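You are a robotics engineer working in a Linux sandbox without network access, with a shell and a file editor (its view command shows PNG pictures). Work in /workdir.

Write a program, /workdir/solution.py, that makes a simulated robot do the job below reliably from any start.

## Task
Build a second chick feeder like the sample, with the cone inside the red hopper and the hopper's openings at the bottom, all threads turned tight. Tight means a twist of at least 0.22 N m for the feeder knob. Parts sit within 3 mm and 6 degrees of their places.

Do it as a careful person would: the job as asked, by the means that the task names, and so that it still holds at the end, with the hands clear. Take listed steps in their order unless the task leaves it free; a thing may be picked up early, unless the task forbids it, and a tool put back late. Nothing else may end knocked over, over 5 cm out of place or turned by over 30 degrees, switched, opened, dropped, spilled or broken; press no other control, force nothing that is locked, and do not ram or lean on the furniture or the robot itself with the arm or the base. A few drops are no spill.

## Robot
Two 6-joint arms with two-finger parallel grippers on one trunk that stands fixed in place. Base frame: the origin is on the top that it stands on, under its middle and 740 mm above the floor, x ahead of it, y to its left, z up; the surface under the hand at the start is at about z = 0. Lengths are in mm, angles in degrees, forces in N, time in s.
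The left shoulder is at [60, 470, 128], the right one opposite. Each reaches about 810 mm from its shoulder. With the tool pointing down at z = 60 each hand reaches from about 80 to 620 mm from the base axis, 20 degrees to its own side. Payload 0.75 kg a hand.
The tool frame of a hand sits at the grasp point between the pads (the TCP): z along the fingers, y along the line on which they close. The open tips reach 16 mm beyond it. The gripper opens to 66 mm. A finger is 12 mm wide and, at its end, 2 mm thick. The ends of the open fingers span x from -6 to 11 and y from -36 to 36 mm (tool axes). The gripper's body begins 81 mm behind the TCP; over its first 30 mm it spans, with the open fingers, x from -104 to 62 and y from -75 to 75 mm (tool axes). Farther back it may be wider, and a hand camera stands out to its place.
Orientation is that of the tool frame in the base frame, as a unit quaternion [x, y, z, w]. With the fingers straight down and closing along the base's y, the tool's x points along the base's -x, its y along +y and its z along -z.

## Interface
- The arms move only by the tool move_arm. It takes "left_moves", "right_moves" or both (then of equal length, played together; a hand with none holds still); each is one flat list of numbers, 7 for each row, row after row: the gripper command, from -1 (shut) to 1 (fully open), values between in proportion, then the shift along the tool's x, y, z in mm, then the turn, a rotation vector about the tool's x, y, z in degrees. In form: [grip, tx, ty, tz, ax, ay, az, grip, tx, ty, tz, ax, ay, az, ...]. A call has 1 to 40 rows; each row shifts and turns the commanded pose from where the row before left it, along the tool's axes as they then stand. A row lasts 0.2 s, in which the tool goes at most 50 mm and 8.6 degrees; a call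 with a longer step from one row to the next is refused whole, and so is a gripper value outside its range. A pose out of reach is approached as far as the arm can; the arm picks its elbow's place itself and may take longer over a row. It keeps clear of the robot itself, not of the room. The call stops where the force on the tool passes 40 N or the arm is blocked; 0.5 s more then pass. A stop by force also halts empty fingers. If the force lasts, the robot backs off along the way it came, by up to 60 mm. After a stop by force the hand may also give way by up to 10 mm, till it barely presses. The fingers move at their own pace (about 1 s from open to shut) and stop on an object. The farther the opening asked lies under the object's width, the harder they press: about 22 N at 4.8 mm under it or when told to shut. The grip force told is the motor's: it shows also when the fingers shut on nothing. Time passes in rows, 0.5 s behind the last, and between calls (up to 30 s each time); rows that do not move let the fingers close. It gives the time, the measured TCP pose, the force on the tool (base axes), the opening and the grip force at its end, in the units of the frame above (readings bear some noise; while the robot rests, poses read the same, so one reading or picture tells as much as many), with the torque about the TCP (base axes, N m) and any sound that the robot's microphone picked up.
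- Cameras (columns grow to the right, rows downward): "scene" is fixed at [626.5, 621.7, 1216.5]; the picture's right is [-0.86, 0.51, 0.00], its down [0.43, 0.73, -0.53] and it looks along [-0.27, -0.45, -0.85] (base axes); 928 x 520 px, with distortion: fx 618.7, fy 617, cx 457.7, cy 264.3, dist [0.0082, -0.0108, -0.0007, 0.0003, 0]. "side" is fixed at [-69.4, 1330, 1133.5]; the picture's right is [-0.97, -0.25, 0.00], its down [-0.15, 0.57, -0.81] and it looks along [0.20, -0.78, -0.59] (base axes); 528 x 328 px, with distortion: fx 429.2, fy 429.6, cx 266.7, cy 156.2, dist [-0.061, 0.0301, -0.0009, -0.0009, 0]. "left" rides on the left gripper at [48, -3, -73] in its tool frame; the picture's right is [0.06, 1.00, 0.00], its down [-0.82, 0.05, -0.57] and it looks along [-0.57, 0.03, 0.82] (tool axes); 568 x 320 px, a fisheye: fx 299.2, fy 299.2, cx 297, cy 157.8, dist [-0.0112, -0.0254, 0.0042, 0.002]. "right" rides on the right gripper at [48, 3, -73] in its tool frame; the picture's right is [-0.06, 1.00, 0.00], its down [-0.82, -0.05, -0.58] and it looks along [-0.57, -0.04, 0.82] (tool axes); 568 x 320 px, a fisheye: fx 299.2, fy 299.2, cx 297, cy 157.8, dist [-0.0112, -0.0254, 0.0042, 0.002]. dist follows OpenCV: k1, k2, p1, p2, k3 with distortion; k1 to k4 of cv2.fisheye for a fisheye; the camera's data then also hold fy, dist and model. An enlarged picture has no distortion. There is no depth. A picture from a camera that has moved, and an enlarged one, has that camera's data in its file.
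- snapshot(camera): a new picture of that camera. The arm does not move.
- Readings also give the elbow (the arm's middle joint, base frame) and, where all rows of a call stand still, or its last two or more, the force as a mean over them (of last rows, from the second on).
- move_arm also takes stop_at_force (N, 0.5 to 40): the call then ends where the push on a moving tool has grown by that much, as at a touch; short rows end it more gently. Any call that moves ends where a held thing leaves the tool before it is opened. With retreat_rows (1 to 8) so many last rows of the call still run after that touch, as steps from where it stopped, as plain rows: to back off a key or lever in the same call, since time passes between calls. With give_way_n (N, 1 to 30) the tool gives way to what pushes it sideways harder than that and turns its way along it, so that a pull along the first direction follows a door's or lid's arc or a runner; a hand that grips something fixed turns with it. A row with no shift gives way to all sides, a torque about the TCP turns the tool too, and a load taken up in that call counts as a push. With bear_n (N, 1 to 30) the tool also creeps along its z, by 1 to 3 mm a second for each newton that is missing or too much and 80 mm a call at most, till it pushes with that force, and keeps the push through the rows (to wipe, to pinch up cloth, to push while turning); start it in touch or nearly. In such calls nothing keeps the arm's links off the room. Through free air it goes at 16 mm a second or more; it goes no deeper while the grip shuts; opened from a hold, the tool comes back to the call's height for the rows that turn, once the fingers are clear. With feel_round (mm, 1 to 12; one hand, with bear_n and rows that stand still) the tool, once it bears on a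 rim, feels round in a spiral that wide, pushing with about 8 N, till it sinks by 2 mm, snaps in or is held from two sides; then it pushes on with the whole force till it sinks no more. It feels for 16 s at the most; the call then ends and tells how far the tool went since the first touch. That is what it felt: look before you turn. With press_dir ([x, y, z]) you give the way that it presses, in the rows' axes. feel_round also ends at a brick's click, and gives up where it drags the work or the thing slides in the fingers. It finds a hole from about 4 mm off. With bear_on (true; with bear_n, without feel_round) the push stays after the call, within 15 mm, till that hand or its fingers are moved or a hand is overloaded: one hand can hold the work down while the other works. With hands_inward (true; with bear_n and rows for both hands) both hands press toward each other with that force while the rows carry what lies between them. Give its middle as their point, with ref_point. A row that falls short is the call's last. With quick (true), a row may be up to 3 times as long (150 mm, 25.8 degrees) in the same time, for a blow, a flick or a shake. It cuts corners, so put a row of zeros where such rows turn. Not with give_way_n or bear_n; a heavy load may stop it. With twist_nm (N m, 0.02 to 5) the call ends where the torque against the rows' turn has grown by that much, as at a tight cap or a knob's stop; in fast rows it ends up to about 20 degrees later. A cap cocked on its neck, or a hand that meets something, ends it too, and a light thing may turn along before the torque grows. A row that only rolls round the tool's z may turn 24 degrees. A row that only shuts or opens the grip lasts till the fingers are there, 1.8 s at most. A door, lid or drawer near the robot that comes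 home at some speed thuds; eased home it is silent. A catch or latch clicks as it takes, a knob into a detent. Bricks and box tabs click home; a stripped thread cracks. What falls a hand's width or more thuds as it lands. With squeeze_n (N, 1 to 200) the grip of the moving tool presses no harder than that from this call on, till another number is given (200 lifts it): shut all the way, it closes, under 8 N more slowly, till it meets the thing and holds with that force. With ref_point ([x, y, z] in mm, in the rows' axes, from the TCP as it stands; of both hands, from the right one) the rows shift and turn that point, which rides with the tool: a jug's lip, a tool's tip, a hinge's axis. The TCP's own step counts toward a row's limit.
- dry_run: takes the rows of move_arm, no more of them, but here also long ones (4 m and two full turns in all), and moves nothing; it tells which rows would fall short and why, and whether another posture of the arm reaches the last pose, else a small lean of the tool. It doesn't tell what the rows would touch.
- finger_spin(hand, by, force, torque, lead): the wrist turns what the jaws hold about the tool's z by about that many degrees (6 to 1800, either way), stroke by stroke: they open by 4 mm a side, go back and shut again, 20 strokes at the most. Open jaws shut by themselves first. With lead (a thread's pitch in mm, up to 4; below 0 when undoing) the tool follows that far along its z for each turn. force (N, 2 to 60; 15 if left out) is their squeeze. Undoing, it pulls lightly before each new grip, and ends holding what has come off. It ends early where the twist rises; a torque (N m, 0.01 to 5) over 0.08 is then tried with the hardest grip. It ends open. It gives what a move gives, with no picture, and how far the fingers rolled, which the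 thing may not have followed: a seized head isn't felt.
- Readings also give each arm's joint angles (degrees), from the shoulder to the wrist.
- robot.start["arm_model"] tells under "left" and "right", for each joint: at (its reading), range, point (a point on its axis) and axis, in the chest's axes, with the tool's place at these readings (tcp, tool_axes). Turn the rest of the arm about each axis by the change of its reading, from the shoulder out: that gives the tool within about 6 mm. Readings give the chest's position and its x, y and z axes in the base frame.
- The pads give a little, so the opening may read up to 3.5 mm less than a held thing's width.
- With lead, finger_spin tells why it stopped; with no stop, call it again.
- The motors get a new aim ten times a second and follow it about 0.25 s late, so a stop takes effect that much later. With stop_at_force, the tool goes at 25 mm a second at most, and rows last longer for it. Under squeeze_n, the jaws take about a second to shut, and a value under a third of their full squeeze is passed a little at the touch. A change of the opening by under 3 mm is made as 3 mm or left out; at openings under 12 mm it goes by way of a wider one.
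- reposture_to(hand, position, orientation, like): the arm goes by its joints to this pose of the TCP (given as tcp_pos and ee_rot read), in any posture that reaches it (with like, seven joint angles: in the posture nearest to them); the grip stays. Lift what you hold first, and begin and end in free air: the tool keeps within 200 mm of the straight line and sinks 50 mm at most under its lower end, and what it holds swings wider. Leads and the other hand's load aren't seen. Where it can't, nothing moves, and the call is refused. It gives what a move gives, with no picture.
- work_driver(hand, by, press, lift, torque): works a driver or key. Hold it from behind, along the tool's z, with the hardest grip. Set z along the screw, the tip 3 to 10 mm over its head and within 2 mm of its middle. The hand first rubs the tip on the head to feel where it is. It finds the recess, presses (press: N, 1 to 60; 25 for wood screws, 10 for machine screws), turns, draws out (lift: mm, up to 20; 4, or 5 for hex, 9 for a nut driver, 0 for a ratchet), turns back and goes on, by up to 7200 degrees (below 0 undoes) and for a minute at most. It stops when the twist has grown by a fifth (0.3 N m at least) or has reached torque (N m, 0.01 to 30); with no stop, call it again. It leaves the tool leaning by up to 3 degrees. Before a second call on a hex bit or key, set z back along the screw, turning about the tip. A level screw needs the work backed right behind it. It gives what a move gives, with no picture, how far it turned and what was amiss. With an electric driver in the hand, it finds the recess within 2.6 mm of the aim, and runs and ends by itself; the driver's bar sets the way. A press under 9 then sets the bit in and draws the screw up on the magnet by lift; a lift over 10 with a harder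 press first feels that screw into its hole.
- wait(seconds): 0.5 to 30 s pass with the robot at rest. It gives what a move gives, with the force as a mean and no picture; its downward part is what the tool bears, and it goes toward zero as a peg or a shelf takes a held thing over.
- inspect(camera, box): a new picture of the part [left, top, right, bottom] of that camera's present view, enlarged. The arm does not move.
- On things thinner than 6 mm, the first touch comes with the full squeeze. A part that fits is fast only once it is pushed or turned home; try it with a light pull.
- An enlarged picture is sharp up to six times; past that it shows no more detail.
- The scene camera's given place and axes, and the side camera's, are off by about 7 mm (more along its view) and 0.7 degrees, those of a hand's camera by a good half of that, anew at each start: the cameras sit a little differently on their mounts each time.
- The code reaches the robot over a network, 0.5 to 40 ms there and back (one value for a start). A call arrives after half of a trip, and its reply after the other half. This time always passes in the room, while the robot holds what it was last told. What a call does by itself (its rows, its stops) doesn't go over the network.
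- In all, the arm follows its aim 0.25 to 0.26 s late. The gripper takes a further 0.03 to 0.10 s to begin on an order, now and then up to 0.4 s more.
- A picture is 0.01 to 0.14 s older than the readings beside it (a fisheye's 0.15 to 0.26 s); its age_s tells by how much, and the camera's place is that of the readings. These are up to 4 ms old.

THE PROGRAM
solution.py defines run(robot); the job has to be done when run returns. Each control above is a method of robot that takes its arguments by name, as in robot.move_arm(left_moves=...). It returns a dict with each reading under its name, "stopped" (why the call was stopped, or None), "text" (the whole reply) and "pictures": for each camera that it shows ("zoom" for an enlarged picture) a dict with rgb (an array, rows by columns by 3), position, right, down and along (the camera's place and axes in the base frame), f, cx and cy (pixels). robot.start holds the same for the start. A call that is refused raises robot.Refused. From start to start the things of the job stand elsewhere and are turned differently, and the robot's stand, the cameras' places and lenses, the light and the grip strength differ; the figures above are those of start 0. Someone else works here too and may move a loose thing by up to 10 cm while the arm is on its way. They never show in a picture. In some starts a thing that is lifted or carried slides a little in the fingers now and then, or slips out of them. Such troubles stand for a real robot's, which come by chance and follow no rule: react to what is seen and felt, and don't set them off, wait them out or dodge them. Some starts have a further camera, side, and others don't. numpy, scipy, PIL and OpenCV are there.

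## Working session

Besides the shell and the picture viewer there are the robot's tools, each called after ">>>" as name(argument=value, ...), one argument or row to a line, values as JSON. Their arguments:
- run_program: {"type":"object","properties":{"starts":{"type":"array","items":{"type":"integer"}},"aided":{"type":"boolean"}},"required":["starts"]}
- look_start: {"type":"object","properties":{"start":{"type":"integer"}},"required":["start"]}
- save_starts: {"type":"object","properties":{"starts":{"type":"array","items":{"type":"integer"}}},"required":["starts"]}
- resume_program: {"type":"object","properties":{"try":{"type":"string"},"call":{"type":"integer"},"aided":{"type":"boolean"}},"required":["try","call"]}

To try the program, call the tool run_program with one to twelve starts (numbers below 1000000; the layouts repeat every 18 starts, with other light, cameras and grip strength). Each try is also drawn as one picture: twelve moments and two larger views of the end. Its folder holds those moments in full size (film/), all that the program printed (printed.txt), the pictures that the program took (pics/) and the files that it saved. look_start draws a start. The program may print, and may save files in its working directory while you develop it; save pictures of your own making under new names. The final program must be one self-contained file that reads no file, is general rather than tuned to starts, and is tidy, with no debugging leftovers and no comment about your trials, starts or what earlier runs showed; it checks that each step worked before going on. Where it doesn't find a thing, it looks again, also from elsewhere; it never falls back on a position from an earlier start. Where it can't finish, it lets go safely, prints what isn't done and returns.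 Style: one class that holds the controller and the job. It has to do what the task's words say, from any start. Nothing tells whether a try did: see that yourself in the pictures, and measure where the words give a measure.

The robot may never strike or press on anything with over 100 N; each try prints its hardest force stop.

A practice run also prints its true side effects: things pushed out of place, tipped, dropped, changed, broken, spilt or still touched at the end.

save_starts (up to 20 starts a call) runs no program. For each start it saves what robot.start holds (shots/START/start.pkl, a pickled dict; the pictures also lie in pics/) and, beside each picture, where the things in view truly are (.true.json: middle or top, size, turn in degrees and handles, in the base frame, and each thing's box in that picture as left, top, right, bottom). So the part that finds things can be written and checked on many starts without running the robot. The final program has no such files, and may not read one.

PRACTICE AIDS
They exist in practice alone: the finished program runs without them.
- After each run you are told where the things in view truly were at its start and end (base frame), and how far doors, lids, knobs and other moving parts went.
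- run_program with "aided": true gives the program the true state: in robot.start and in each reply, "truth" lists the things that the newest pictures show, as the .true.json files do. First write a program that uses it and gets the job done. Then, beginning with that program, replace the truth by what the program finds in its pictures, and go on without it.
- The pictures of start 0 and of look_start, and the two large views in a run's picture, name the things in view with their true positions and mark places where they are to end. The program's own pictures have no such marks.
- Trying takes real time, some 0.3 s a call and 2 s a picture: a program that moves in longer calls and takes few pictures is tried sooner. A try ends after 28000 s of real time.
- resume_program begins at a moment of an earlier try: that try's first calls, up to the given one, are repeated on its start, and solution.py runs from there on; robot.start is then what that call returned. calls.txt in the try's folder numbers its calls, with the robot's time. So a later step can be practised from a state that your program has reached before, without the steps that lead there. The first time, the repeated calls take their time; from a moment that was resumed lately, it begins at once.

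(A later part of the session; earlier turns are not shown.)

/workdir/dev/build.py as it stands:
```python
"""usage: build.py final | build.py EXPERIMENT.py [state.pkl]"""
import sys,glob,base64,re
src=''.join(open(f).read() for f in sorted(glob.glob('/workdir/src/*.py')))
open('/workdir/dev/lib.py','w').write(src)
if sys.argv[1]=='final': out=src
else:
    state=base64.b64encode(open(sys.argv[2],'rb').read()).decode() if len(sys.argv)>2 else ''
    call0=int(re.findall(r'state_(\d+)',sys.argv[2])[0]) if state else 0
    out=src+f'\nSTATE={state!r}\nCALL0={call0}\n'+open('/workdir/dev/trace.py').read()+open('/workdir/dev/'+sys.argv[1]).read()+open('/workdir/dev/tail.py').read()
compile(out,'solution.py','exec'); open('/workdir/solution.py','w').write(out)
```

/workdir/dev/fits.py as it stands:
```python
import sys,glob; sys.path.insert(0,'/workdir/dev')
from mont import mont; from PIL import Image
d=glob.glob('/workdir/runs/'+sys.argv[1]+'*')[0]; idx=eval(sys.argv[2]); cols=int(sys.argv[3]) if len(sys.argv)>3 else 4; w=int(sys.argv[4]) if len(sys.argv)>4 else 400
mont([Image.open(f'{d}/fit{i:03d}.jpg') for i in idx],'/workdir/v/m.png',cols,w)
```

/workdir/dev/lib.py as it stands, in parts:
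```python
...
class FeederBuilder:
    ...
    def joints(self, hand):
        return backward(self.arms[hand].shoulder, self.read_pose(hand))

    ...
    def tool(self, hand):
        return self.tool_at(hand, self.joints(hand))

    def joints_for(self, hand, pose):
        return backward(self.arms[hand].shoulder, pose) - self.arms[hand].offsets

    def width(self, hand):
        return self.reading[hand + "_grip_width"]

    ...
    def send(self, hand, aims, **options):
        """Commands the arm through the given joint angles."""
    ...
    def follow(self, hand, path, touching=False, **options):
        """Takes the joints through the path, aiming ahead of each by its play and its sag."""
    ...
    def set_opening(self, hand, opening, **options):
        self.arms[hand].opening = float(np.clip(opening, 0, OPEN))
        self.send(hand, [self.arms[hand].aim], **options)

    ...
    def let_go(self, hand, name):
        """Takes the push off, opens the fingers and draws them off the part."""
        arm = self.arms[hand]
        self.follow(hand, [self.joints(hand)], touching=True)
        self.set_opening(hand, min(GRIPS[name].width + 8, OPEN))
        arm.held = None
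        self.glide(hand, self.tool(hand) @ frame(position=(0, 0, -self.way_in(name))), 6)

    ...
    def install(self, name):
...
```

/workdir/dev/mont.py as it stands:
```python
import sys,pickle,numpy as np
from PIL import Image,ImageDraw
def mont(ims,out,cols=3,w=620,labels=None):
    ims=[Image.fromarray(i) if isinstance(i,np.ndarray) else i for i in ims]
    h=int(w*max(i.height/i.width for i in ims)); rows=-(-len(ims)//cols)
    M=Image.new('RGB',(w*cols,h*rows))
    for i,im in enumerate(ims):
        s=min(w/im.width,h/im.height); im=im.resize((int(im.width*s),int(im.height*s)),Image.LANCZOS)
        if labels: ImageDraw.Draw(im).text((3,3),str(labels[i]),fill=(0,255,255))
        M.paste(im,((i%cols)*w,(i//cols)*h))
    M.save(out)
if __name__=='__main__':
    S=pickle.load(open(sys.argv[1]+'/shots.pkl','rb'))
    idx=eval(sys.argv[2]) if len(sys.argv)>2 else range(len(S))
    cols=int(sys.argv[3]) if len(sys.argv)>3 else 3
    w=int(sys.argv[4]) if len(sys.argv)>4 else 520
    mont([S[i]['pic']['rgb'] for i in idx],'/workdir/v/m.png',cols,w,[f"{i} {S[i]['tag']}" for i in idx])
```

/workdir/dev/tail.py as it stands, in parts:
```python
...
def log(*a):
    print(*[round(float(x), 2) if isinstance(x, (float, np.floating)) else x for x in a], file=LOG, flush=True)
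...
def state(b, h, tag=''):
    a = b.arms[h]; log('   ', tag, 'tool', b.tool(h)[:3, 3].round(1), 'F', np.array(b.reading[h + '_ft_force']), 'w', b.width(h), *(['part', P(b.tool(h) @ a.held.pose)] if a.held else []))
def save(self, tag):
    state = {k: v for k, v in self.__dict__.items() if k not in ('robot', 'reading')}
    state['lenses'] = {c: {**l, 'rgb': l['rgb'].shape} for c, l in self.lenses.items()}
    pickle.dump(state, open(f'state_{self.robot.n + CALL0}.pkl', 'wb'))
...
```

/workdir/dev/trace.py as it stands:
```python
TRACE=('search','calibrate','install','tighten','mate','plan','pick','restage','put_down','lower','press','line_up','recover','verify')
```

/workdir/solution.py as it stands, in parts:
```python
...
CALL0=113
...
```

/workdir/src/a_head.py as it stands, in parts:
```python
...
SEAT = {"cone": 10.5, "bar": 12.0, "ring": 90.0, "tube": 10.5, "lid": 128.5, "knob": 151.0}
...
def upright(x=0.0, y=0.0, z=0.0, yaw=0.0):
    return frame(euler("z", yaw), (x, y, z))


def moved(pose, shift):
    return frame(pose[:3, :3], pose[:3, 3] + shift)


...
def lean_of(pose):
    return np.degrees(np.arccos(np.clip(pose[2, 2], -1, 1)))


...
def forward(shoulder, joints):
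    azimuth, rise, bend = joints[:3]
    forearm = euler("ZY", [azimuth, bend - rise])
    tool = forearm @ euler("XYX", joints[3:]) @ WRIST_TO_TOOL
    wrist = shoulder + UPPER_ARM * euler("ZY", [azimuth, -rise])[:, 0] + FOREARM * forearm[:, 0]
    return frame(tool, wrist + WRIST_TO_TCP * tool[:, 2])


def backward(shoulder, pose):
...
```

```bash
cd /workdir && dev/L $(ls runs | tail -1) . 300 | grep -v '^\[.*advance\|pick \|plan bar' | cut -c1-130 | head -130
```

```text
[0 t207] install bar
 -> left tilt 0.0 aside 0.0 short 0 merit 19.95 head -50.24
 fit1 bar 0.89 n168 [249.7 399.3 3.7] yaw 0.6 lean 0.5 d [0.8 -1. -0.2]
 fit2 bar 0.92 n172 [249.2 399.9 3.2] yaw 0.6 lean 0.3 d [-0.6 0.6 -0.5]
 -> 0.0 tool [249.2 399.4 74.3] F [0.4 -0.6 1.8] w 31.9
 -> None tool [249. 401. 108.9] F [0.4 -1.2 -3.1] w 14.4 part [250.5 400.6 38.] yaw -50.4 lean 1.3
[17 t234] mate left [-62. 30. 12.] 
 fit3 bar 0.94 n165 [-0.1 -0.2 70.7] yaw -179.7 lean 178.9 d [-0.9 -0.1 -0.1]
 fit4 cone+dish 0.89 n312 [212.6 5.9 1.] yaw 137.7 lean 0.2 d [-0.3 -1. -0.7]
 -> -0.4 tool [238.4 -57.9 100.1] F [3.1 -8.4 0.5] w 14.8 part [238.2 -59. 29.4] yaw -101.1 lean 0.2
 -> 0.4 tool [238.2 -57.6 92.9] F [3.1 -6.3 0.5] w 14.8 part [238.1 -59. 22.2] yaw -101.2 lean 0.1
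 -> -0.3 tool [237.9 -57.2 83.2] F [1.6 -4.5 7.] w 14.8 part [238.2 -59.7 12.5] yaw -101.1 lean 1.1
 -> mate -0.29
[39 t263] install bar
 -> left tilt 0.0 aside 0.0 short 0 merit 23.63 head -62.34
 fit5 bar 0.82 n172 [249.6 349.8 3.] yaw 0.6 lean 0.3 d [-0.3 -0.2 -0.2]
 fit6 bar 0.88 n170 [249.6 349.5 3.2] yaw 0.6 lean 0.3 d [-0.1 -0.4 0.3]
 -> 0.4 tool [250.4 348.8 74.7] F [-0.1 0.9 1.3] w 31.5
 -> None tool [249.9 349. 109.2] F [0.4 -0.2 -2.3] w 14.4 part [250.5 348.9 38.2] yaw -62.4 lean 1.1
[56 t290] mate left [-15. 67. 12.] 
 fit7 bar 0.88 n146 [-0.1 -0.5 70.5] yaw -179.9 lean 179.4 d [-0.7 0.5 -0.4]
 fit8 bar+cone+dish 0.83 n377 [212.9 6.2 1.1] yaw 137.6 lean 0.1 d [0.3 0.3 0.1]
 -> 0.2 tool [179. -53.8 100.6] F [2. -5.5 0.2] w 14.4 part [179.2 -54.9 30.1] yaw -92.1 lean 0.5
 -> -1.4 tool [178.6 -53.1 91.] F [0.6 -6.6 1.1] w 14.4 part [178.7 -54.1 20.5] yaw -92.0 lean 0.5
 -> -0.3 tool [178.1 -53.7 83.1] F [1.5 -3.9 9.4] w 14.4 part [178.5 -56.4 12.6] yaw -92.1 lean 1.9
 -> mate -0.28
[79 t320] install bar
 -> left tilt 0.0 aside 0.0 short 0 merit 24.11 head -55.4
 fit9 bar 0.81 n168 [305.1 425.2 3.2] yaw 0.6 lean 0.2 d [0. 0. 0.2]
 fit10 bar 0.81 n171 [305.1 424.9 3.] yaw 0.6 lean 0.3 d [-0.1 -0.4 -0.2]
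 -> -0.3 tool [305.2 425.2 73.7] F [-0.1 -0.2 1.6] w 31.5
 -> None tool [305.2 425.2 107.2] F [-0.1 -0.3 -2.] w 14.8 part [306.2 424.8 37.5] yaw -55.4 lean 0.7
[97 t348] mate left [-62. -30. 12.] 
 fit11 bar 0.92 n161 [-1. 0.1 71.2] yaw -179.9 lean 179.9 d [-0.5 0.1 1.4]
 fit12 bar+cone+dish 0.90 n353 [213.6 6.1 0.8] yaw 137.7 lean 0.1 d [0.8 -0. -0.2]
 -> -1.2 tool [278.5 -11.7 99.6] F [3.3 -6.1 0.8] w 14.8 part [279.1 -12.1 28.5] yaw -50.5 lean 0.4
 -> -1.3 tool [279. -12.5 91.4] F [2.7 -4.7 0.5] w 14.8 part [279.9 -13.5 20.3] yaw -50.5 lean 0.3
 -> -0.1 tool [279.3 -13.2 83.7] F [0.4 -0.6 10.2] w 14.8 part [280.8 -15.4 12.5] yaw -50.4 lean 1.3
 -> mate -0.08
[119 t376] install bar
 -> left tilt 0.0 aside 0.0 short 0 merit 26.5 head -41.89
 fit13 bar 0.79 n169 [250.9 299.6 3.1] yaw 0.6 lean 0.4 d [-0. 0.5 -0.1]
 fit14 bar 0.81 n172 [251.1 299.4 3.5] yaw 0.6 lean 0.4 d [-0.3 0.1 0.4]
 -> 0.0 tool [251.7 298.8 74.5] F [0.2 -0.3 2.] w 31.5
 -> None tool [251. 298.4 110.] F [-0.1 -0.7 -2.2] w 14.8 part [251.5 298.3 39.3] yaw -42.3 lean 0.8
[136 t402] mate left [43. 54. 12.] 
 fit15 bar 0.93 n153 [1.2 -0.1 70.8] yaw -179.5 lean 179.2 d [0.1 -0.2 0.1]
 fit16 bar+cone+dish 0.79 n465 [212.1 6.7 0.6] yaw 137.4 lean 0.3 d [-2. 0.5 -0.2]
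 -> 0.4 tool [143.4 -3.4 100.5] F [0.7 -4.6 0.4] w 14.8 part [143.6 -3.5 29.7] yaw -139.8 lean 0.2
 -> 0.5 tool [142.9 -3.4 92.6] F [0.5 -3. 0.2] w 14.8 part [143.3 -4.2 21.8] yaw -139.7 lean 0.7
 -> -0.1 tool [142.8 -4.9 82.9] F [-0.1 1.7 10.9] w 14.8 part [143.5 -6.9 12.1] yaw -139.8 lean 1.8
 -> mate -0.1
[159 t431] install bar
 -> left tilt 0.0 aside 0.0 short 0 merit 26.12 head -51.1
 fit17 bar 0.84 n172 [306.4 374.7 3.5] yaw 0.6 lean 0.5 d [-0.7 0.1 0.2]
 fit18 bar 0.82 n170 [306.3 374.5 3.5] yaw 0.6 lean 0.5 d [-0.6 0.1 0.1]
 -> -1.1 tool [306.8 374.9 73.4] F [0.4 -0.2 1.6] w 31.5
 -> None tool [307. 376.4 109.] F [-0.2 -0.1 -2.3] w 14.8 part [307.6 375. 39.] yaw -51.6 lean 1.0
[177 t458] mate left [-15. -67. 12.] 
 fit19 bar 0.90 n155 [0.1 -1. 69.4] yaw -179.4 lean 178.9 d [0.5 1.3 -0.5]
 fit20 bar+cone+dish 0.96 n282 [212.7 5.6 -0.3] yaw 137.4 lean 0.2 d [0.7 -1.1 -0.9]
 -> -0.2 tool [268.9 45.4 98.1] F [2.2 -3.5 0.3] w 14.8 part [269.3 44.6 28.7] yaw -108.4 lean 0.4
 -> 5.3 tool [268.5 44.2 95.6] F [0.2 -1.6 9.9] w 14.8 part [269.1 42.5 26.2] yaw -108.5 lean 1.1
 fit21 bar 0.88 n153 [1.9 -1. 69.3] yaw -179.4 lean 177.6 d [0.3 0. -0.1]
 fit22 bar+cone+dish 0.95 n291 [212.6 5.8 0.2] yaw 137.5 lean 0.3 d [-0.1 0.3 0.5]
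 -> -1.0 tool [269. 46.7 97.9] F [1.5 -2.5 -0.2] w 14.8 part [269.3 45.6 28.5] yaw -109.3 lean 0.4
 -> -1.4 tool [268.6 46. 89.5] F [0.1 -1. 0.5] w 14.8 part [269.4 44.4 20.2] yaw -109.3 lean 0.9
 -> -0.3 tool [268.9 44.9 81.6] F [-0.4 0.9 13.4] w 14.8 part [269.7 43.1 12.2] yaw -109.2 lean 1.1
 -> mate -0.29
[215 t502] install bar
 -> left tilt 0.0 aside 0.0 short 0 merit 27.25 head -60.52
 fit23 bar 0.89 n172 [305.6 325.2 3.2] yaw 0.6 lean 0.3 d [-1.4 0.6 -0.2]
 fit24 bar 0.90 n172 [305.7 324.8 3.2] yaw 0.6 lean 0.3 d [-0. -0.5 0.]
 -> -1.1 tool [306.2 325.1 73.1] F [0.2 0.6 1.7] w 31.9
 -> None tool [306.3 325.7 107.7] F [0.8 -1.2 -2.] w 14.8 part [306.4 325.1 38.1] yaw -60.5 lean 0.6
[233 t528] mate left [69. 0. 12.] 
 fit25 bar 0.84 n147 [-0.9 -0.6 69.4] yaw -179.8 lean 179.4 d [-0.5 0.7 -0.2]
 fit26 bar+cone+dish 0.87 n256 [213.7 5.8 0.5] yaw 137.5 lean 0.2 d [1.2 -0.1 0.3]
 -> 0.2 tool [162.2 53.7 99.1] F [0.3 -1.3 0.8] w 14.8 part [162.7 51.7 29.7] yaw -76.4 lean 1.1
 -> -0.6 tool [162.1 54.1 90.3] F [0.4 -0.6 2.5] w 14.8 part [162.8 51.6 20.9] yaw -76.4 lean 1.5
 -> -0.6 tool [162.4 52.7 81.2] F [0.7 -0.1 14.9] w 14.8 part [163.3 49.4 11.8] yaw -76.3 lean 2.2
 -> mate -0.65
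[256 t556] install bar
 -> left tilt 0.0 aside 0.0 short 0 merit 28.0 head -38.41
 fit27 bar 0.85 n169 [307.2 274.9 3.4] yaw 0.6 lean 0.4 d [0.4 0.3 0.3]
 fit28 bar 0.84 n172 [307.3 274.9 3.8] yaw 0.6 lean 0.4 d [-0.5 0.3 0.4]
 -> -0.0 tool [308.2 274.9 74.8] F [-0.6 0.1 1.4] w 31.5
 -> None tool [307.6 274.9 109.1] F [1.1 -1.5 -2.8] w 14.8 part [308.1 274.3 38.9] yaw -38.4 lean 0.8
[273 t581] mate left [43. -54. 12.] 
 fit29 bar 0.79 n149 [1. -0.3 71.6] yaw -179.8 lean 179.7 d [0.5 0.4 1.4]
 fit30 bar+cone+dish 0.92 n293 [213.9 5.5 -0.1] yaw 137.6 lean 0.1 d [0.3 -0.2 -0.6]
 -> 0.6 tool [218.4 74.5 101.2] F [0.8 -2.9 1.1] w 14.8 part [218.5 74. 29.6] yaw -67.4 lean 0.9
 -> -0.8 tool [217.7 74.7 91.9] F [-0.6 -1.1 0.4] w 14.8 part [218. 73.7 20.2] yaw -67.4 lean 1.3
 -> -0.0 tool [218.3 73.2 83.6] F [0.3 0.8 14.5] w 14.8 part [219. 71.3 12.] yaw -67.3 lean 2.1
 -> mate -0.0
[296 t609] install ring
[296 t609] plan ring [214. 5. 90.]
 -> right tilt 40.0 aside 57.3 short 0 merit 15.9 head -3.78
 fit31 ring 0.84 n343 [463.5 -272.7 -0.3] yaw 123.4 lean 0.4 d [-0.9 -1.8 1.3]
 fit32 ring 0.88 n281 [463.6 -273. -0.3] yaw 123.3 lean 0.4 d [0.1 -0.3 0.]
 -> 0.4 tool [462.2 -215.1 18.] F [-6.5 -3.6 5.8] w 66.1
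 -> None tool [463.9 -216. 46.4] F [-0.6 0.5 -4.2] w 55.9 part [462.8 -273.9 28.8] yaw 122.9 lean 0.6
[311 t631] mate right [0. 0. 90.] 
 fit33 ring 0.87 n114 [7.9 -57.2 17.4] yaw 59.3 lean 140.2 d [-1.3 0.5 1.5]
[315 t648] watch right
 fit34 bar+cone+dish 0.83 n864 [215.1 6.8 0.3] yaw 137.7 lean 0.2 d [1.2 1.1 0.4]
 fit35 ring 0.92 n184 [214.2 6.1 179.8] yaw -170.2 lean 0.9 d [-0.7 -0.7 -0.3]
[320 t655] watch right
 fit36 bar+cone+dish 0.82 n652 [215.1 6.8 0.2] yaw 137.8 lean 0.3 d [0. -0.1 -0.1]
 fit37 ring 0.90 n282 [215.3 6.7 117.8] yaw -171.3 lean 0.0 d [0.4 -0.2 0.3]
 -> -0.1 tool [163.3 31.2 125.3] F [-0.4 0.5 0.2] w 55.9 part [215.4 6.8 107.1] yaw -171.4 lean 0.2
 -> -0.3 tool [163.2 30.5 117.] F [0.3 0.5 0.7] w 55.9 part [215.3 6.1 98.9] yaw -171.4 lean 0.2
 -> 1.5 tool [162.7 33.5 109.5] F [-1.3 0.8 13.5] w 55.9 part [215.7 10.7 91.7] yaw -170.0 lean 1.3
 -> mate 1.52
[338 t672] install tube
[338 t672] plan tube [215. 7. 11.]
 -> left tilt 15.0 aside 0.0 short 0 merit 18.4 head -9.9
 fit38 tube 0.96 n204 [428.7 406.1 0.5] yaw -151.7 lean 0.2 d [3. 0.3 -1.5]
 fit39 tube 0.93 n208 [428.5 406. 0.2] yaw -151.5 lean 0.4 d [0. -0.1 -0.2]
 -> 0.1 tool [426.1 406.3 117.] F [0.3 -1.2 1.2] w 65.7
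 -> None tool [425. 408. 151.1] F [1.1 0.5 -3.9] w 55.1 part [427.3 407.4 34.5] yaw -10.0 lean 0.4
[353 t695] mate left [0. 0. 10.] 
 fit40 tube 0.94 n216 [27.2 -0.2 114.3] yaw 179.9 lean 164.6 d [-2. 0.7 1.3]
 fit41 bar+cone+dish+ring 0.81 n443 [214.1 7.5 1.] yaw 138.0 lean 0.5 d [-1.2 0.5 0.8]
 -> -0.0 tool [212.2 11.4 221.4] F [1.7 -4.8 -0.9] w 54.3 part [213.7 7.9 104.] yaw -70.8 lean 0.2
 -> -0.3 tool [212.8 11. 213.] F [0.9 -4.8 0.8] w 54.3 part [214.3 7.2 95.7] yaw -70.7 lean 0.1
 -> 0.1 tool [213.8 12.1 128.7] F [0.1 -1. 7.4] w 54.3 part [216.6 4.1 11.6] yaw -70.7 lean 2.1
 -> mate 0.09
[385 t746] install lid
[385 t746] plan lid [214. 6. 129.]
```

```bash
cd /workdir && dev/L 021_start32 'install lid' 24 | cut -c1-150; ls runs/021_start32/state* runs/021_start32/film
```

```text
[385 t746] install lid
[385 t746] plan lid [214. 6. 129.]
 -> right tilt 15.0 aside 0.0 short 0 merit 15.48 head 60.53
[385 t746] pick right lid [224. -179. -1.] [-2. 0. 22.] 60.53
 fit42 lid 1.00 n224 [222.7 -178.7 -0.9] yaw 107.0 lean 0.0 d [-1.6 0.6 0.1]
 fit43 lid 0.99 n228 [222.7 -178.7 -0.7] yaw 107.4 lean 0.1 d [0. 0.1 0.2]
[392 t762] advance right [222. -181. 21.] 8 
 -> -0.3 tool [221.7 -180.4 20.8] F [0.8 0. 1.6] w 63.8
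 -> None tool [222.5 -180.5 54.7] F [-1. 0.1 -3.2] w 57.0 part [223.2 -178.6 33.4] yaw 60.8 lean 0.6
[401 t774] mate right [0. 0. 128.] 
 fit44 lid 0.95 n220 [3.3 -0.3 21.3] yaw 179.5 lean 165.0 d [-0.5 -0.6 0.2]
 fit45 bar+cone+dish+ring+tube 0.66 n392 [215. 7.8 -0.3] yaw 137.6 lean 0.6 d [0.9 0.3 -1.3]
[406 t784] advance right [214. 4. 187.] 
 -> 0.5 tool [214.3 4.4 187.6] F [1.7 4.9 0.6] w 57.0 part [215.2 6.5 166.2] yaw 71.7 lean 0.1
[409 t787] advance right [214. 4. 179.] 
 -> -0.5 tool [213.6 4.4 178.6] F [2.4 5.1 1.7] w 57.0 part [214.5 6.6 157.2] yaw 71.7 lean 0.3
[413 t790] advance right [214. 4. 150.] 10
 -> 4.8 tool [213.2 5.2 154.3] F [0. 0.6 11.] w 56.6 part [214.3 7.9 133.] yaw 71.7 lean 1.8
 RAISED mate the lid didn't go home
 RAISED install the lid didn't go home
Traceback (most recent call last):
runs/021_start32/state_113.pkl
runs/021_start32/state_130.pkl
runs/021_start32/state_152.pkl
runs/021_start32/state_169.pkl
runs/021_start32/state_192.pkl
runs/021_start32/state_210.pkl
runs/021_start32/state_232.pkl
runs/021_start32/state_249.pkl
runs/021_start32/state_272.pkl
runs/021_start32/state_290.pkl
runs/021_start32/state_328.pkl
runs/021_start32/state_346.pkl
runs/021_start32/state_369.pkl
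runs/021_start32/state_386.pkl
runs/021_start32/state_409.pkl
runs/021_start32/state_424.pkl
runs/021_start32/state_451.pkl
runs/021_start32/state_466.pkl
runs/021_start32/state_498.pkl
runs/021_start32/state_514.pkl
runs/021_start32/state_534.pkl

runs/021_start32/film:
00_205s.png
01_230s.png
02_271s.png
03_303s.png
04_337s.png
05_396s.png
06_441s.png
07_518s.png
08_574s.png
09_637s.png
10_747s.png
11_799s.png
```

View /workdir/runs/021_start32/film.png

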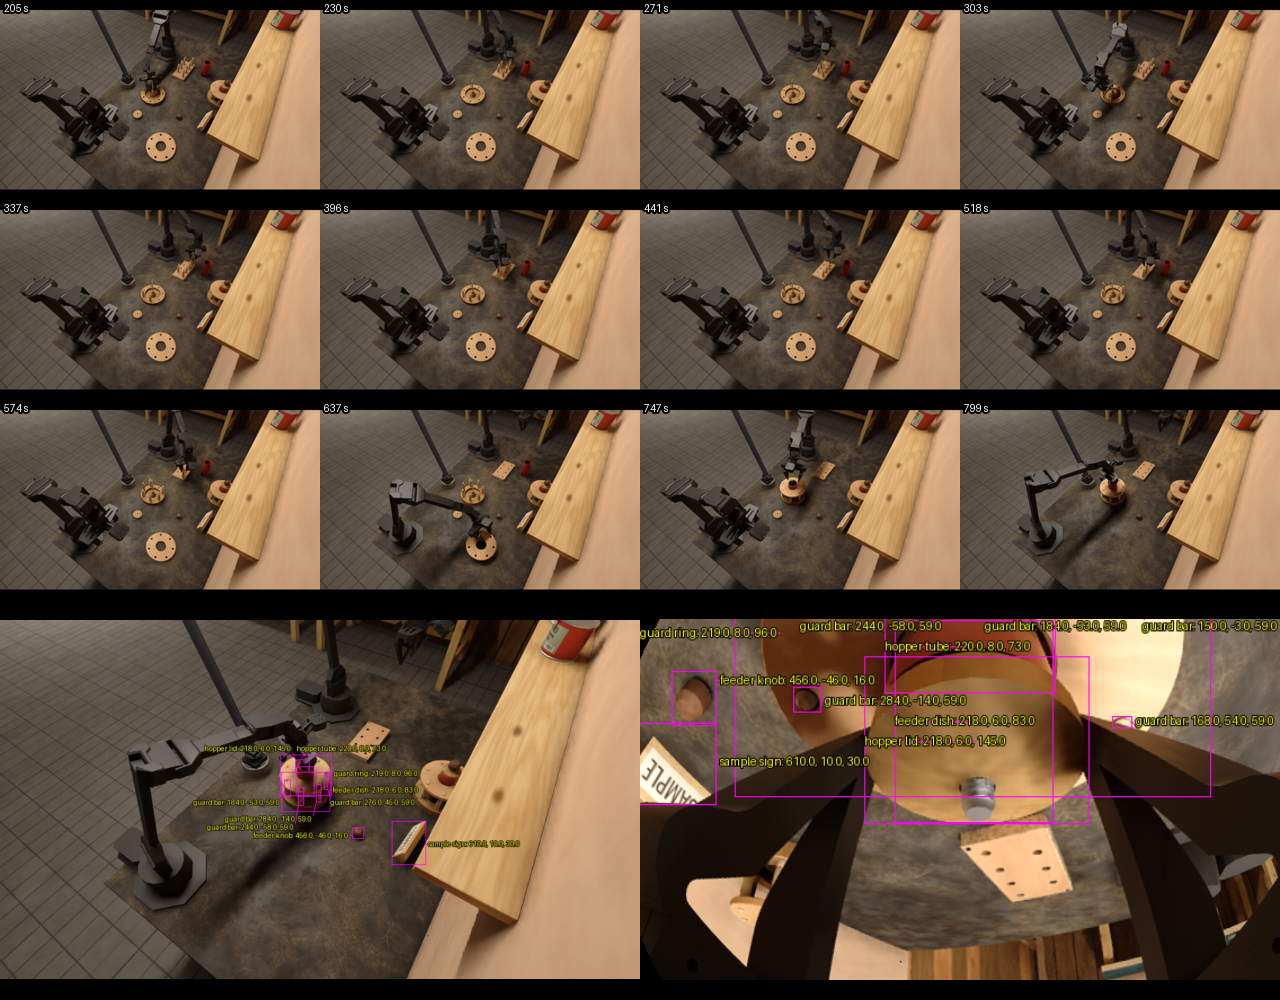

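```bash
cd /workdir && python3 dev/fits.py 021_start32 "[36,37,41,43,44,45]" 3 520
```

```text
(no output)
```

View /workdir/v/m.png

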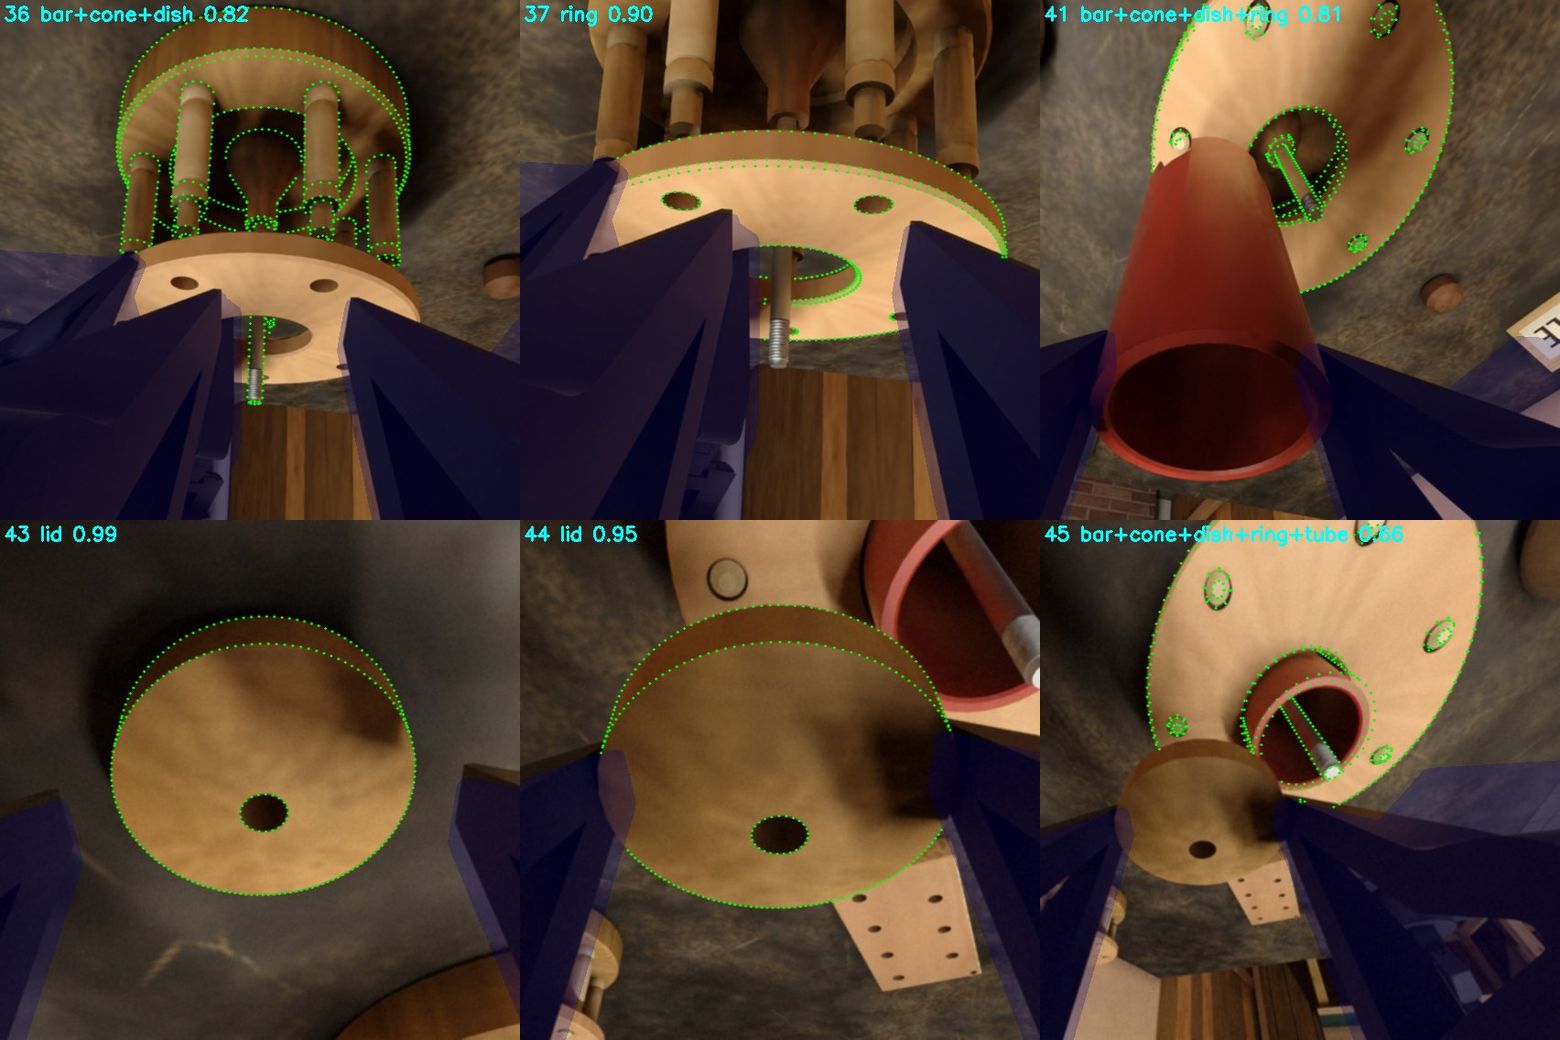

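```bash
cd /workdir && cat > dev/x6.py <<'E'
TRACE=('search','calibrate','install','tighten','mate','plan','pick','restage','put_down','advance','press','recover','verify','watch')
def experiment(b):
    h='right'; arm=b.arms[h]
    state(b,h,'start')
    for a in (4,-8,8,-8,4):
        b.send(h,[arm.aim+np.eye(6)[5]*a]); state(b,h,f'roll {a}')
    for i in range(2):
        b.send(h,[backward(arm.shoulder,moved(forward(arm.shoulder,arm.aim),(0,0,-2.5)))]); state(b,h,'push')
        for a in (5,-10,5):
            b.send(h,[arm.aim+np.eye(6)[5]*a]); state(b,h,f'roll {a}')
    b.let_go(h,'lid'); b.fitted.append(('lid',upright(z=SEAT['lid'])))
    b.install('knob')
E
python3 dev/build.py x6.py runs/021_start32/state_534.pkl
```

```text
(no output)
```

>>> resume_program(
  try="021_start32",
  call=534,
)

```text
start 32: the program ran to its end; ended at 905 s after 76 calls; force stops 0; side effects: newfeeder knob is still touched; picture: runs/022_start32/film.png
truly, at the start (base frame, mm): feeder dish middle [217.0, 8.0, 83.0], turned -17.0 degrees; guard bar middle [313.0, 425.0, 51.0], turned -90.0 degrees; guard bar middle [313.0, 375.0, 51.0], turned -90.0 degrees; guard bar middle [313.0, 325.0, 51.0], turned -90.0 degrees; guard bar middle [313.0, 275.0, 51.0], turned -90.0 degrees; guard bar middle [257.0, 400.0, 51.0], turned -90.0 degrees; guard bar middle [257.0, 350.0, 51.0], turned -90.0 degrees; guard bar middle [257.0, 300.0, 51.0], turned -90.0 degrees; spreader cone middle [427.0, 229.0, 24.0], turned -145.0 degrees; guard ring middle [466.0, -274.0, 6.0], turned 72.0 degrees; hopper tube middle [436.0, 404.0, 63.0], turned 108.0 degrees; hopper lid middle [227.0, -180.0, 12.0], turned 116.0 degrees; feeder knob middle [456.0, -46.0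, 16.0], turned -166.0 degrees; sample sign middle [610.0, 10.0, 30.0], turned -94.0 degrees; sample feeder middle [620.0, 240.0, 91.0], turned -80.0 degrees
truly, at the end (base frame, mm): feeder dish middle [218.0, 7.0, 83.0], turned -17.0 degrees; guard bar middle [284.0, -13.0, 59.0], turned -85.0 degrees; guard bar middle [275.0, 46.0, 59.0], turned -144.0 degrees; guard bar middle [168.0, 54.0, 59.0], turned -106.0 degrees; guard bar middle [223.0, 76.0, 59.0], turned -123.0 degrees; guard bar middle [243.0, -57.0, 59.0], turned -137.0 degrees; guard bar middle [183.0, -52.0, 59.0], turned -126.0 degrees; guard bar middle [150.0, -3.0, 59.0], turned 172.0 degrees; spreader cone middle [219.0, 7.0, 34.0], turned 134.0 degrees; guard ring middle [218.0, 8.0, 96.0], turned 137.0 degrees; hopper tube middle [218.0, 7.0, 73.0], turned 49.0 degrees; hopper lid middle [219.0, 7.0, 140.0], turned 127.0 degrees; feeder knob middle [218.0, 7.0, 174.0], turned 100.0 degrees; sample sign middle [610.0, 10.0, 30.0], turned -94.0 degrees
```

```bash
cd /workdir && dev/L $(ls runs | tail -1) . 44 | cut -c1-150; tail -2 runs/021_start32/calls.txt
```

```text
 start tool [213.7 4.8 149.1] F [1.2 2.2 7.] w 57.0 part [214.8 7.4 127.8] yaw 71.9 lean 1.2
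 roll 4 tool [213.7 5.1 149.5] F [0.8 2.4 6.8] w 57.0 part [214.7 7.9 128.2] yaw 69.0 lean 1.8
 roll -8 tool [212.6 5.6 149.1] F [1.2 3.5 6.7] w 57.0 part [213.8 8.3 127.8] yaw 75.0 lean 1.8
 roll 8 tool [213.8 5.1 149.] F [0.6 1.3 5.9] w 57.0 part [214.7 7.9 127.7] yaw 69.0 lean 1.9
 roll -8 tool [212.8 5.1 148.8] F [0.1 2.1 5.6] w 56.6 part [214.1 7.8 127.5] yaw 74.9 lean 1.8
 roll 4 tool [213.3 4.7 148.6] F [1. 2. 7.3] w 56.6 part [214.4 7.5 127.3] yaw 72.8 lean 1.6
 push tool [213.3 4.8 148.6] F [0.5 1.8 7.6] w 56.6 part [214.5 7.5 127.3] yaw 72.6 lean 1.7
 roll 5 tool [213.9 5.1 148.4] F [-1. -0.2 6.5] w 56.6 part [214.9 8. 127.1] yaw 68.4 lean 2.1
 roll -10 tool [212.7 5.3 148.3] F [0.1 1.3 6.3] w 56.6 part [214. 8.1 127.] yaw 75.7 lean 2.1
 roll 5 tool [212.7 4.9 147.9] F [0.6 0.6 5.9] w 56.6 part [213.9 7.7 126.6] yaw 72.8 lean 1.7
 push tool [212.7 5.1 147.9] F [0.8 0.4 6.3] w 56.6 part [213.9 7.9 126.6] yaw 72.4 lean 1.9
 roll 5 tool [213.6 5.3 147.9] F [0. -0.2 8.1] w 56.6 part [214.6 8.3 126.6] yaw 68.3 lean 2.3
 roll -10 tool [212.4 5.2 147.6] F [1.4 1.4 7.6] w 56.6 part [213.7 8. 126.3] yaw 75.5 lean 2.1
 roll 5 tool [213.5 5.1 147.3] F [0.7 2.2 6.2] w 56.6 part [214.6 8. 126.] yaw 72.7 lean 2.0
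[16 t815] install knob
[16 t815] plan knob [215. 6. 151.]
[16 t815] restage knob [215. 6. 151.]
[16 t815] pick left knob [451. -41. -1.] [-4. 0. 25.] -52.6
 fit1 knob 0.90 n245 [452.6 -44.5 -0.2] yaw 126.3 lean 0.6 d [1.8 -3.4 0.7]
 fit2 knob 0.88 n247 [452.7 -44.8 -0.5] yaw 123.2 lean 0.6 d [0.1 -0.3 -0.3]
[23 t831] advance left [450. -41. 24.] 8 
 -> 0.1 tool [449.5 -41.6 24.4] F [-1.8 2.2 0.9] w 54.0
 -> None tool [448. -41.4 53.2] F [1.9 -2.2 -2.1] w 31.2 part [450. -43.5 28.] yaw -52.9 lean 0.7
[33 t844] put_down left -81.36
 fit3 knob 0.98 n224 [9.4 -0.3 22.4] yaw -179.7 lean 149.2 d [-0.6 -0.5 -0.9]
[36 t854] advance left [352. 107. 24.] 
 -> -0.3 tool [353.5 103.8 23.7] F [-1.6 3.8 10.] w 31.2 part [354.2 100.2 -0.3] yaw -81.1 lean 0.9
[45 t864] plan knob [215. 6. 151.]
 -> left tilt 0.0 aside 0.0 short 0 merit 20.8 head -6.36
[45 t864] pick left knob [353. 104. 0.] [0. 0. 26.] -6.36
 fit4 knob 1.00 n236 [356.4 101.2 -1.7] yaw -81.3 lean 0.5 d [3.8 -2.7 -1.7]
 fit5 knob 1.00 n251 [356.5 101.1 -1.6] yaw -83.8 lean 0.5 d [0.1 -0.1 0.1]
[51 t874] advance left [356. 101. 24.] 8 
 -> -0.8 tool [356.8 101. 23.7] F [0.3 -0.3 1.8] w 54.3
 -> None tool [356.4 101.6 54.3] F [0.3 0.5 -2.2] w 32.7 part [356.3 101.3 29.6] yaw -6.4 lean 0.2
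[61 t887] mate left [0. 0. 151.] 
 fit6 knob 0.95 n233 [-0.4 -0.1 25.] yaw -179.6 lean 179.5 d [-0.5 0.3 0.3]
 fit7 bar+cone+dish+lid+ring+tube 0.80 n390 [213.5 7.9 0.7] yaw 137.8 lean 0.7 d [-1.2 -0. 1.1]
[66 t896] advance left [213. 7. 192.] 
 -> -0.9 tool [213.4 6.3 190.9] F [1. -1.7 2.] w 32.7 part [213.6 6. 165.8] yaw -71.6 lean 0.5
[70 t900] advance left [213. 7. 177.] 2
 -> 5.1 tool [213.1 6.3 181.9] F [0.2 -2.6 10.5] w 32.7 part [213.2 5.8 156.9] yaw -71.6 lean 0.2
 -> mate 5.12
left offsets [0.88 0.03 0.03 -1.1 2.66 -0.16] mount [-2.05 -2.96 -0.64]
533 797.9 s move_arm
534 798.8 s move_arm
```

```bash
cd /workdir && cat > dev/x6.py <<'E'
TRACE=('search','calibrate','install','tighten','mate','plan','pick','restage','put_down','advance','press','recover','verify','watch')
def tr(b):
    b.robot.snapshot(camera='scene')
    for t in b.robot.truth:
        if any(k in t.get('name','') for k in ('knob','dish','lid')): log('     ',{k:v for k,v in t.items() if k not in ('box','size')})
def experiment(b):
    h='left'; arm=b.arms[h]
    state(b,h,'start'); log(b.joints(h)); tr(b)
    b.follow(h,[b.joints_for(h,moved(b.tool(h),(0,0,-1.5)))],touching=True); state(b,h,'eased')
    for by in (360,360,720,720,720):
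        b.reading=b.robot.finger_spin(hand=h,by=by,force=15,torque=0.3,lead=1.25); state(b,h,'spun'); log(b.joints(h),b.reading[h+'_moment'],b.reading['clock']); tr(b)
    log(b.reading['text'][-900:]); log([k for k in b.reading])
E
python3 dev/build.py x6.py runs/022_start32/state_610.pkl
```

```text
(no output)
```

>>> resume_program(
  try="022_start32",
  call=610,
  aided=true,
)

```text
start 32: the program ran to its end; ended at 1244 s after 12 calls; force stops 0; side effects: none; picture: runs/023_start32/film.png
truly, at the start (base frame, mm): feeder dish middle [217.0, 8.0, 83.0], turned -17.0 degrees; guard bar middle [313.0, 425.0, 51.0], turned -90.0 degrees; guard bar middle [313.0, 375.0, 51.0], turned -90.0 degrees; guard bar middle [313.0, 325.0, 51.0], turned -90.0 degrees; guard bar middle [313.0, 275.0, 51.0], turned -90.0 degrees; guard bar middle [257.0, 400.0, 51.0], turned -90.0 degrees; guard bar middle [257.0, 350.0, 51.0], turned -90.0 degrees; guard bar middle [257.0, 300.0, 51.0], turned -90.0 degrees; spreader cone middle [427.0, 229.0, 24.0], turned -145.0 degrees; guard ring middle [466.0, -274.0, 6.0], turned 72.0 degrees; hopper tube middle [436.0, 404.0, 63.0], turned 108.0 degrees; hopper lid middle [227.0, -180.0, 12.0], turned 116.0 degrees; feeder knob middle [456.0, -46.0, 16.0], turned -166.0 degrees; sample sign middle [610.0, 10.0, 30.0], turned -94.0 degrees; sample feeder middle [620.0, 240.0, 91.0], turned -80.0 degrees
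truly, at the end (base frame, mm): feeder dish middle [240.0, 7.0, 83.0], turned -149.0 degrees; guard bar middle [181.0, -28.0, 59.0], turned 143.0 degrees; guard bar middle [231.0, -62.0, 59.0], turned 84.0 degrees; guard bar middle [308.0, 13.0, 59.0], turned 122.0 degrees; guard bar middle [288.0, -43.0, 59.0], turned 105.0 degrees; guard bar middle [176.0, 31.0, 59.0], turned 92.0 degrees; guard bar middle [278.0, 64.0, 59.0], turned 41.0 degrees; spreader cone middle [240.0, 6.0, 34.0], turned 2.0 degrees; guard ring middle [241.0, 7.0, 96.0], turned 5.0 degrees; hopper tube middle [239.0, 6.0, 73.0], turned -163.0 degrees; hopper lid middle [239.0, 7.0, 140.0], turned -91.0 degrees; feeder knob middle [240.0, 7.0, 168.0], turned -65.0 degrees; sample sign middle [610.0, 10.0, 30.0], turned -94.0 degrees
```

```bash
cd /workdir && sed 's/  */ /g' runs/$(ls runs | tail -1)/log.txt | cut -c1-420 | head -60
```

```text
 start tool [213.2 6.1 181.3] F [ 1.9 -3.4 9.1] w 30.8 part [213.3 5.6 156.3] yaw -71.6 lean 0.2
[-72.61 52.2 50.09 1.1 89.08 -0.35]
 {'name': 'feeder dish', 'centre': [218.0, 7.0, 83.0], 'yaw': -17.0, 'tilt': 0, 'foot_top_z': [0.0, 165.0]}
 {'name': 'hopper lid', 'centre': [219.0, 7.0, 140.0], 'yaw': 127.0, 'tilt': 0, 'foot_top_z': [128.0, 151.0]}
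 {'name': 'feeder knob', 'centre': [218.0, 7.0, 174.0], 'yaw': 88.0, 'tilt': 0, 'foot_top_z': [158.0, 189.0]}
 eased tool [213.2 6.1 181.3] F [-0.8 2.2 5.1] w 30.8 part [213.3 5.6 156.3] yaw -71.6 lean 0.3
 SPIN {'hand': 'left', 'by': 360, 'force': 15, 'torque': 0.3, 'lead': 1.25} ['clock: 959.5', 'fingers rolled: 360.0', 'strokes: 4']
 spun tool [215.4 6.1 179.6] F [ 0.6 -1.7 -0.5] w 66.1 part [214.8 6.1 154.5] yaw -147.3 lean 0.7
[-72.22 51.34 49.01 0.73 90.13 75.75] [0.01, 0.06, -0.03] 959.5
 {'name': 'feeder dish', 'centre': [220.0, 5.0, 83.0], 'yaw': -19.0, 'tilt': 0, 'foot_top_z': [0.0, 165.0]}
 {'name': 'hopper lid', 'centre': [220.0, 6.0, 140.0], 'yaw': 126.0, 'tilt': 0, 'foot_top_z': [128.0, 151.0]}
 {'name': 'feeder knob', 'centre': [220.0, 5.0, 173.0], 'yaw': 98.0, 'tilt': 0, 'foot_top_z': [157.0, 188.0]}
 SPIN {'hand': 'left', 'by': 360, 'force': 15, 'torque': 0.3, 'lead': 1.25} ['clock: 1030.7', 'fingers rolled: 334.0', 'strokes: 4']
 spun tool [221.7 4.4 167.6] F [ 0.8 -1.9 -0.3] w 65.7 part [221.7 4.5 142.5] yaw 120.5 lean 1.0
[-71.74 51.3 51.23 1.12 86.92 168.39] [0.02, -0.06, -0.01] 1030.7
 {'name': 'feeder dish', 'centre': [228.0, 2.0, 83.0], 'yaw': -49.0, 'tilt': 0, 'foot_top_z': [0.0, 165.0]}
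 {'name': 'hopper lid', 'centre': [229.0, 1.0, 140.0], 'yaw': 21.0, 'tilt': 0, 'foot_top_z': [128.0, 151.0]}
 {'name': 'feeder knob', 'centre': [228.0, 2.0, 172.0], 'yaw': 129.0, 'tilt': 0, 'foot_top_z': [156.0, 187.0]}
 SPIN {'hand': 'left', 'by': 720, 'force': 15, 'torque': 0.3, 'lead': 1.25} ['clock: 1098.9', 'fingers rolled: 421.0', 'strokes: 7']
 spun tool [215.6 21.5 167.6] F [-1.8 4. -1.6] w 66.1 part [215.4 21.7 142.6] yaw 143.3 lean 0.7
[-71.8 55.19 57.48 1.22 84.93 145.57] [-0.08, 0.0, 0.02] 1098.9
 {'name': 'feeder dish', 'centre': [214.0, 26.0, 83.0], 'yaw': -95.0, 'tilt': 0, 'foot_top_z': [0.0, 165.0]}
 {'name': 'hopper lid', 'centre': [213.0, 26.0, 140.0], 'yaw': -37.0, 'tilt': 0, 'foot_top_z': [128.0, 151.0]}
 {'name': 'feeder knob', 'centre': [214.0, 26.0, 171.0], 'yaw': 103.0, 'tilt': 0, 'foot_top_z': [155.0, 186.0]}
 SPIN {'hand': 'left', 'by': 720, 'force': 15, 'torque': 0.3, 'lead': 1.25} ['clock: 1165.4', 'fingers rolled: 315.0', 'strokes: 3']
 spun tool [214.6 16.1 184.5] F [-0.7 0.6 -0.3] w 65.7 part [214.4 16.3 159.5] yaw 134.0 lean 0.7
[-72.07 54.25 52.77 1.08 88.55 154.6 ] [0.0, 0.01, 0.03] 1165.4
 {'name': 'feeder dish', 'centre': [220.0, 18.0, 83.0], 'yaw': -112.0, 'tilt': 0, 'foot_top_z': [0.0, 165.0]}
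 {'name': 'hopper lid', 'centre': [220.0, 18.0, 140.0], 'yaw': -54.0, 'tilt': 0, 'foot_top_z': [128.0, 151.0]}
 {'name': 'feeder knob', 'centre': [220.0, 18.0, 170.0], 'yaw': 167.0, 'tilt': 0, 'foot_top_z': [154.0, 185.0]}
 SPIN {'hand': 'left', 'by': 720, 'force': 15, 'torque': 0.3, 'lead': 1.25} ['clock: 1243.9', 'fingers rolled: 593.0', 'strokes: 5']
 spun tool [218.3 14.9 180.7] F [ 1.7 -4.6 1. ] w 65.7 part [217.9 15.6 155.7] yaw 137.8 lean 0.7
[-71.76 52.75 51.1 1.22 89.9 151.07] [0.11, 0.07, 0.01] 1243.9
 {'name': 'feeder dish', 'centre': [240.0, 7.0, 83.0], 'yaw': -149.0, 'tilt': 0, 'foot_top_z': [0.0, 165.0]}
 {'name': 'hopper lid', 'centre': [239.0, 7.0, 140.0], 'yaw': -91.0, 'tilt': 0, 'foot_top_z': [128.0, 151.0]}
 {'name': 'feeder knob', 'centre': [240.0, 7.0, 168.0], 'yaw': -65.0, 'tilt': 0, 'foot_top_z': [152.0, 183.0]}
clock: 1243.9
left_tcp_pos: [217.9, 4.8, 180.7]
left_ee_rot: [0.931, -0.365, 0.018, 0.005]
left_ft_force: [1.7, -4.6, 1.0]
left_mean force: [1.41, -3.35, 1.04]
left_moment: [0.11, 0.07, 0.01]
left_grip_width: 65.7
left_finger_force: 0.0
left_joint angles: [71.7, 26.0, 0.0, 62.3, -1.2, 89.8, -151.1]
left_elbow: [118.0, 294.0, 371.0]
right_tcp_pos: [329.4, -448.5, 330.7]
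right_ee_rot: [-0.026, 1.0, 0.008, 0.013]
right_ft_force: [1.8, 0.7, 1.7]
right_mean force: [1.85, 0.26, 1.07]
right_moment: [-0.03, -0.12, 0.0]
right_grip_width: 66.1
right_finger_force: 0.1
right_joint angles: [3.9, -14.8, 0.0, 85.9, 0.9, 107.4, 1.2]
right_elbow: [41.1, -470.9, 433.0]
chest position: [0.1, -0.0, 128.3]
chest axes: [[1.0, 0.0, 0.0], [0.0, 1.0, 0.0], [0.0, 0.0, 1.0]]
fingers rolled: 593.0
strokes: 5
['stopped', 'text', 'clock', 'left_tcp_pos', 'left_ee_rot', 'left_ft_force', 'left_mean force', 'left_moment', 'left_grip_width', 'left_finger_force', 'left_joint angles', 'left_elbow', 'right_tcp_pos', 'right_ee_rot', 'right_ft_force', 'right_mean force', 'right_moment', 'right_grip_width', 'right_finger_force', 'right_joint angles', 'right_elbow', 'chest position', 'chest axes', 'fingers rolled', 'strokes', 'truth'
```

```bash
cd /workdir && cat > dev/x6.py <<'E'
TRACE=()
def tr(b):
    b.robot.snapshot(camera='scene')
    log('     ',*[(t['name'][-4:],t['centre'],t['yaw']) for t in b.robot.truth if any(k in t.get('name','') for k in ('knob','dish','lid'))])
def st(b,h,tag): log(tag,'tool',b.tool(h)[:3,3].round(1),'lean',180-lean_of(b.tool(h)),'j6',b.joints(h)[5],'F',b.reading[h+'_ft_force'],'M',b.reading[h+'_moment'][2],'w',b.width(h),b.reading[h+'_finger_force'],b.reading['stopped'])
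def roll(b,h,to,**o):
    a=b.arms[h].aim.copy(); n=int(abs(to-a[5])/60)+1
    return b.send(h,[np.r_[a[:5],s] for s in np.linspace(a[5],to,n+1)[1:]],**o)
def experiment(b):
    h='left'; arm=b.arms[h]
    b.follow(h,[b.joints_for(h,moved(b.tool(h),(0,0,-1.0)))],touching=True); st(b,h,'eased')
    for k in range(9):
        aim=arm.aim.copy()
        ok=roll(b,h,150,twist_nm=0.15); st(b,h,'turned'); tr(b)
        arm.aim[:5]=aim[:5] if ok else arm.aim[:5]
        if not ok: break
        b.set_opening(h,52); roll(b,h,-150); st(b,h,'back')
        b.send(h,[backward(arm.shoulder,moved(forward(arm.shoulder,arm.aim),(0,0,-0.8)))])
        b.set_opening(h,0); st(b,h,'shut')
    save(b,'x'); log('call',b.robot.n+CALL0)
    b.set_opening(h,52); roll(b,h,-60); b.set_opening(h,0); st(b,h,'shut')
    for k in range(12):
        roll(b,h,arm.aim[5]+6); st(b,h,'step')
        if k%3==2: tr(b)
E
python3 dev/build.py x6.py runs/022_start32/state_610.pkl
```

```text
(no output)
```

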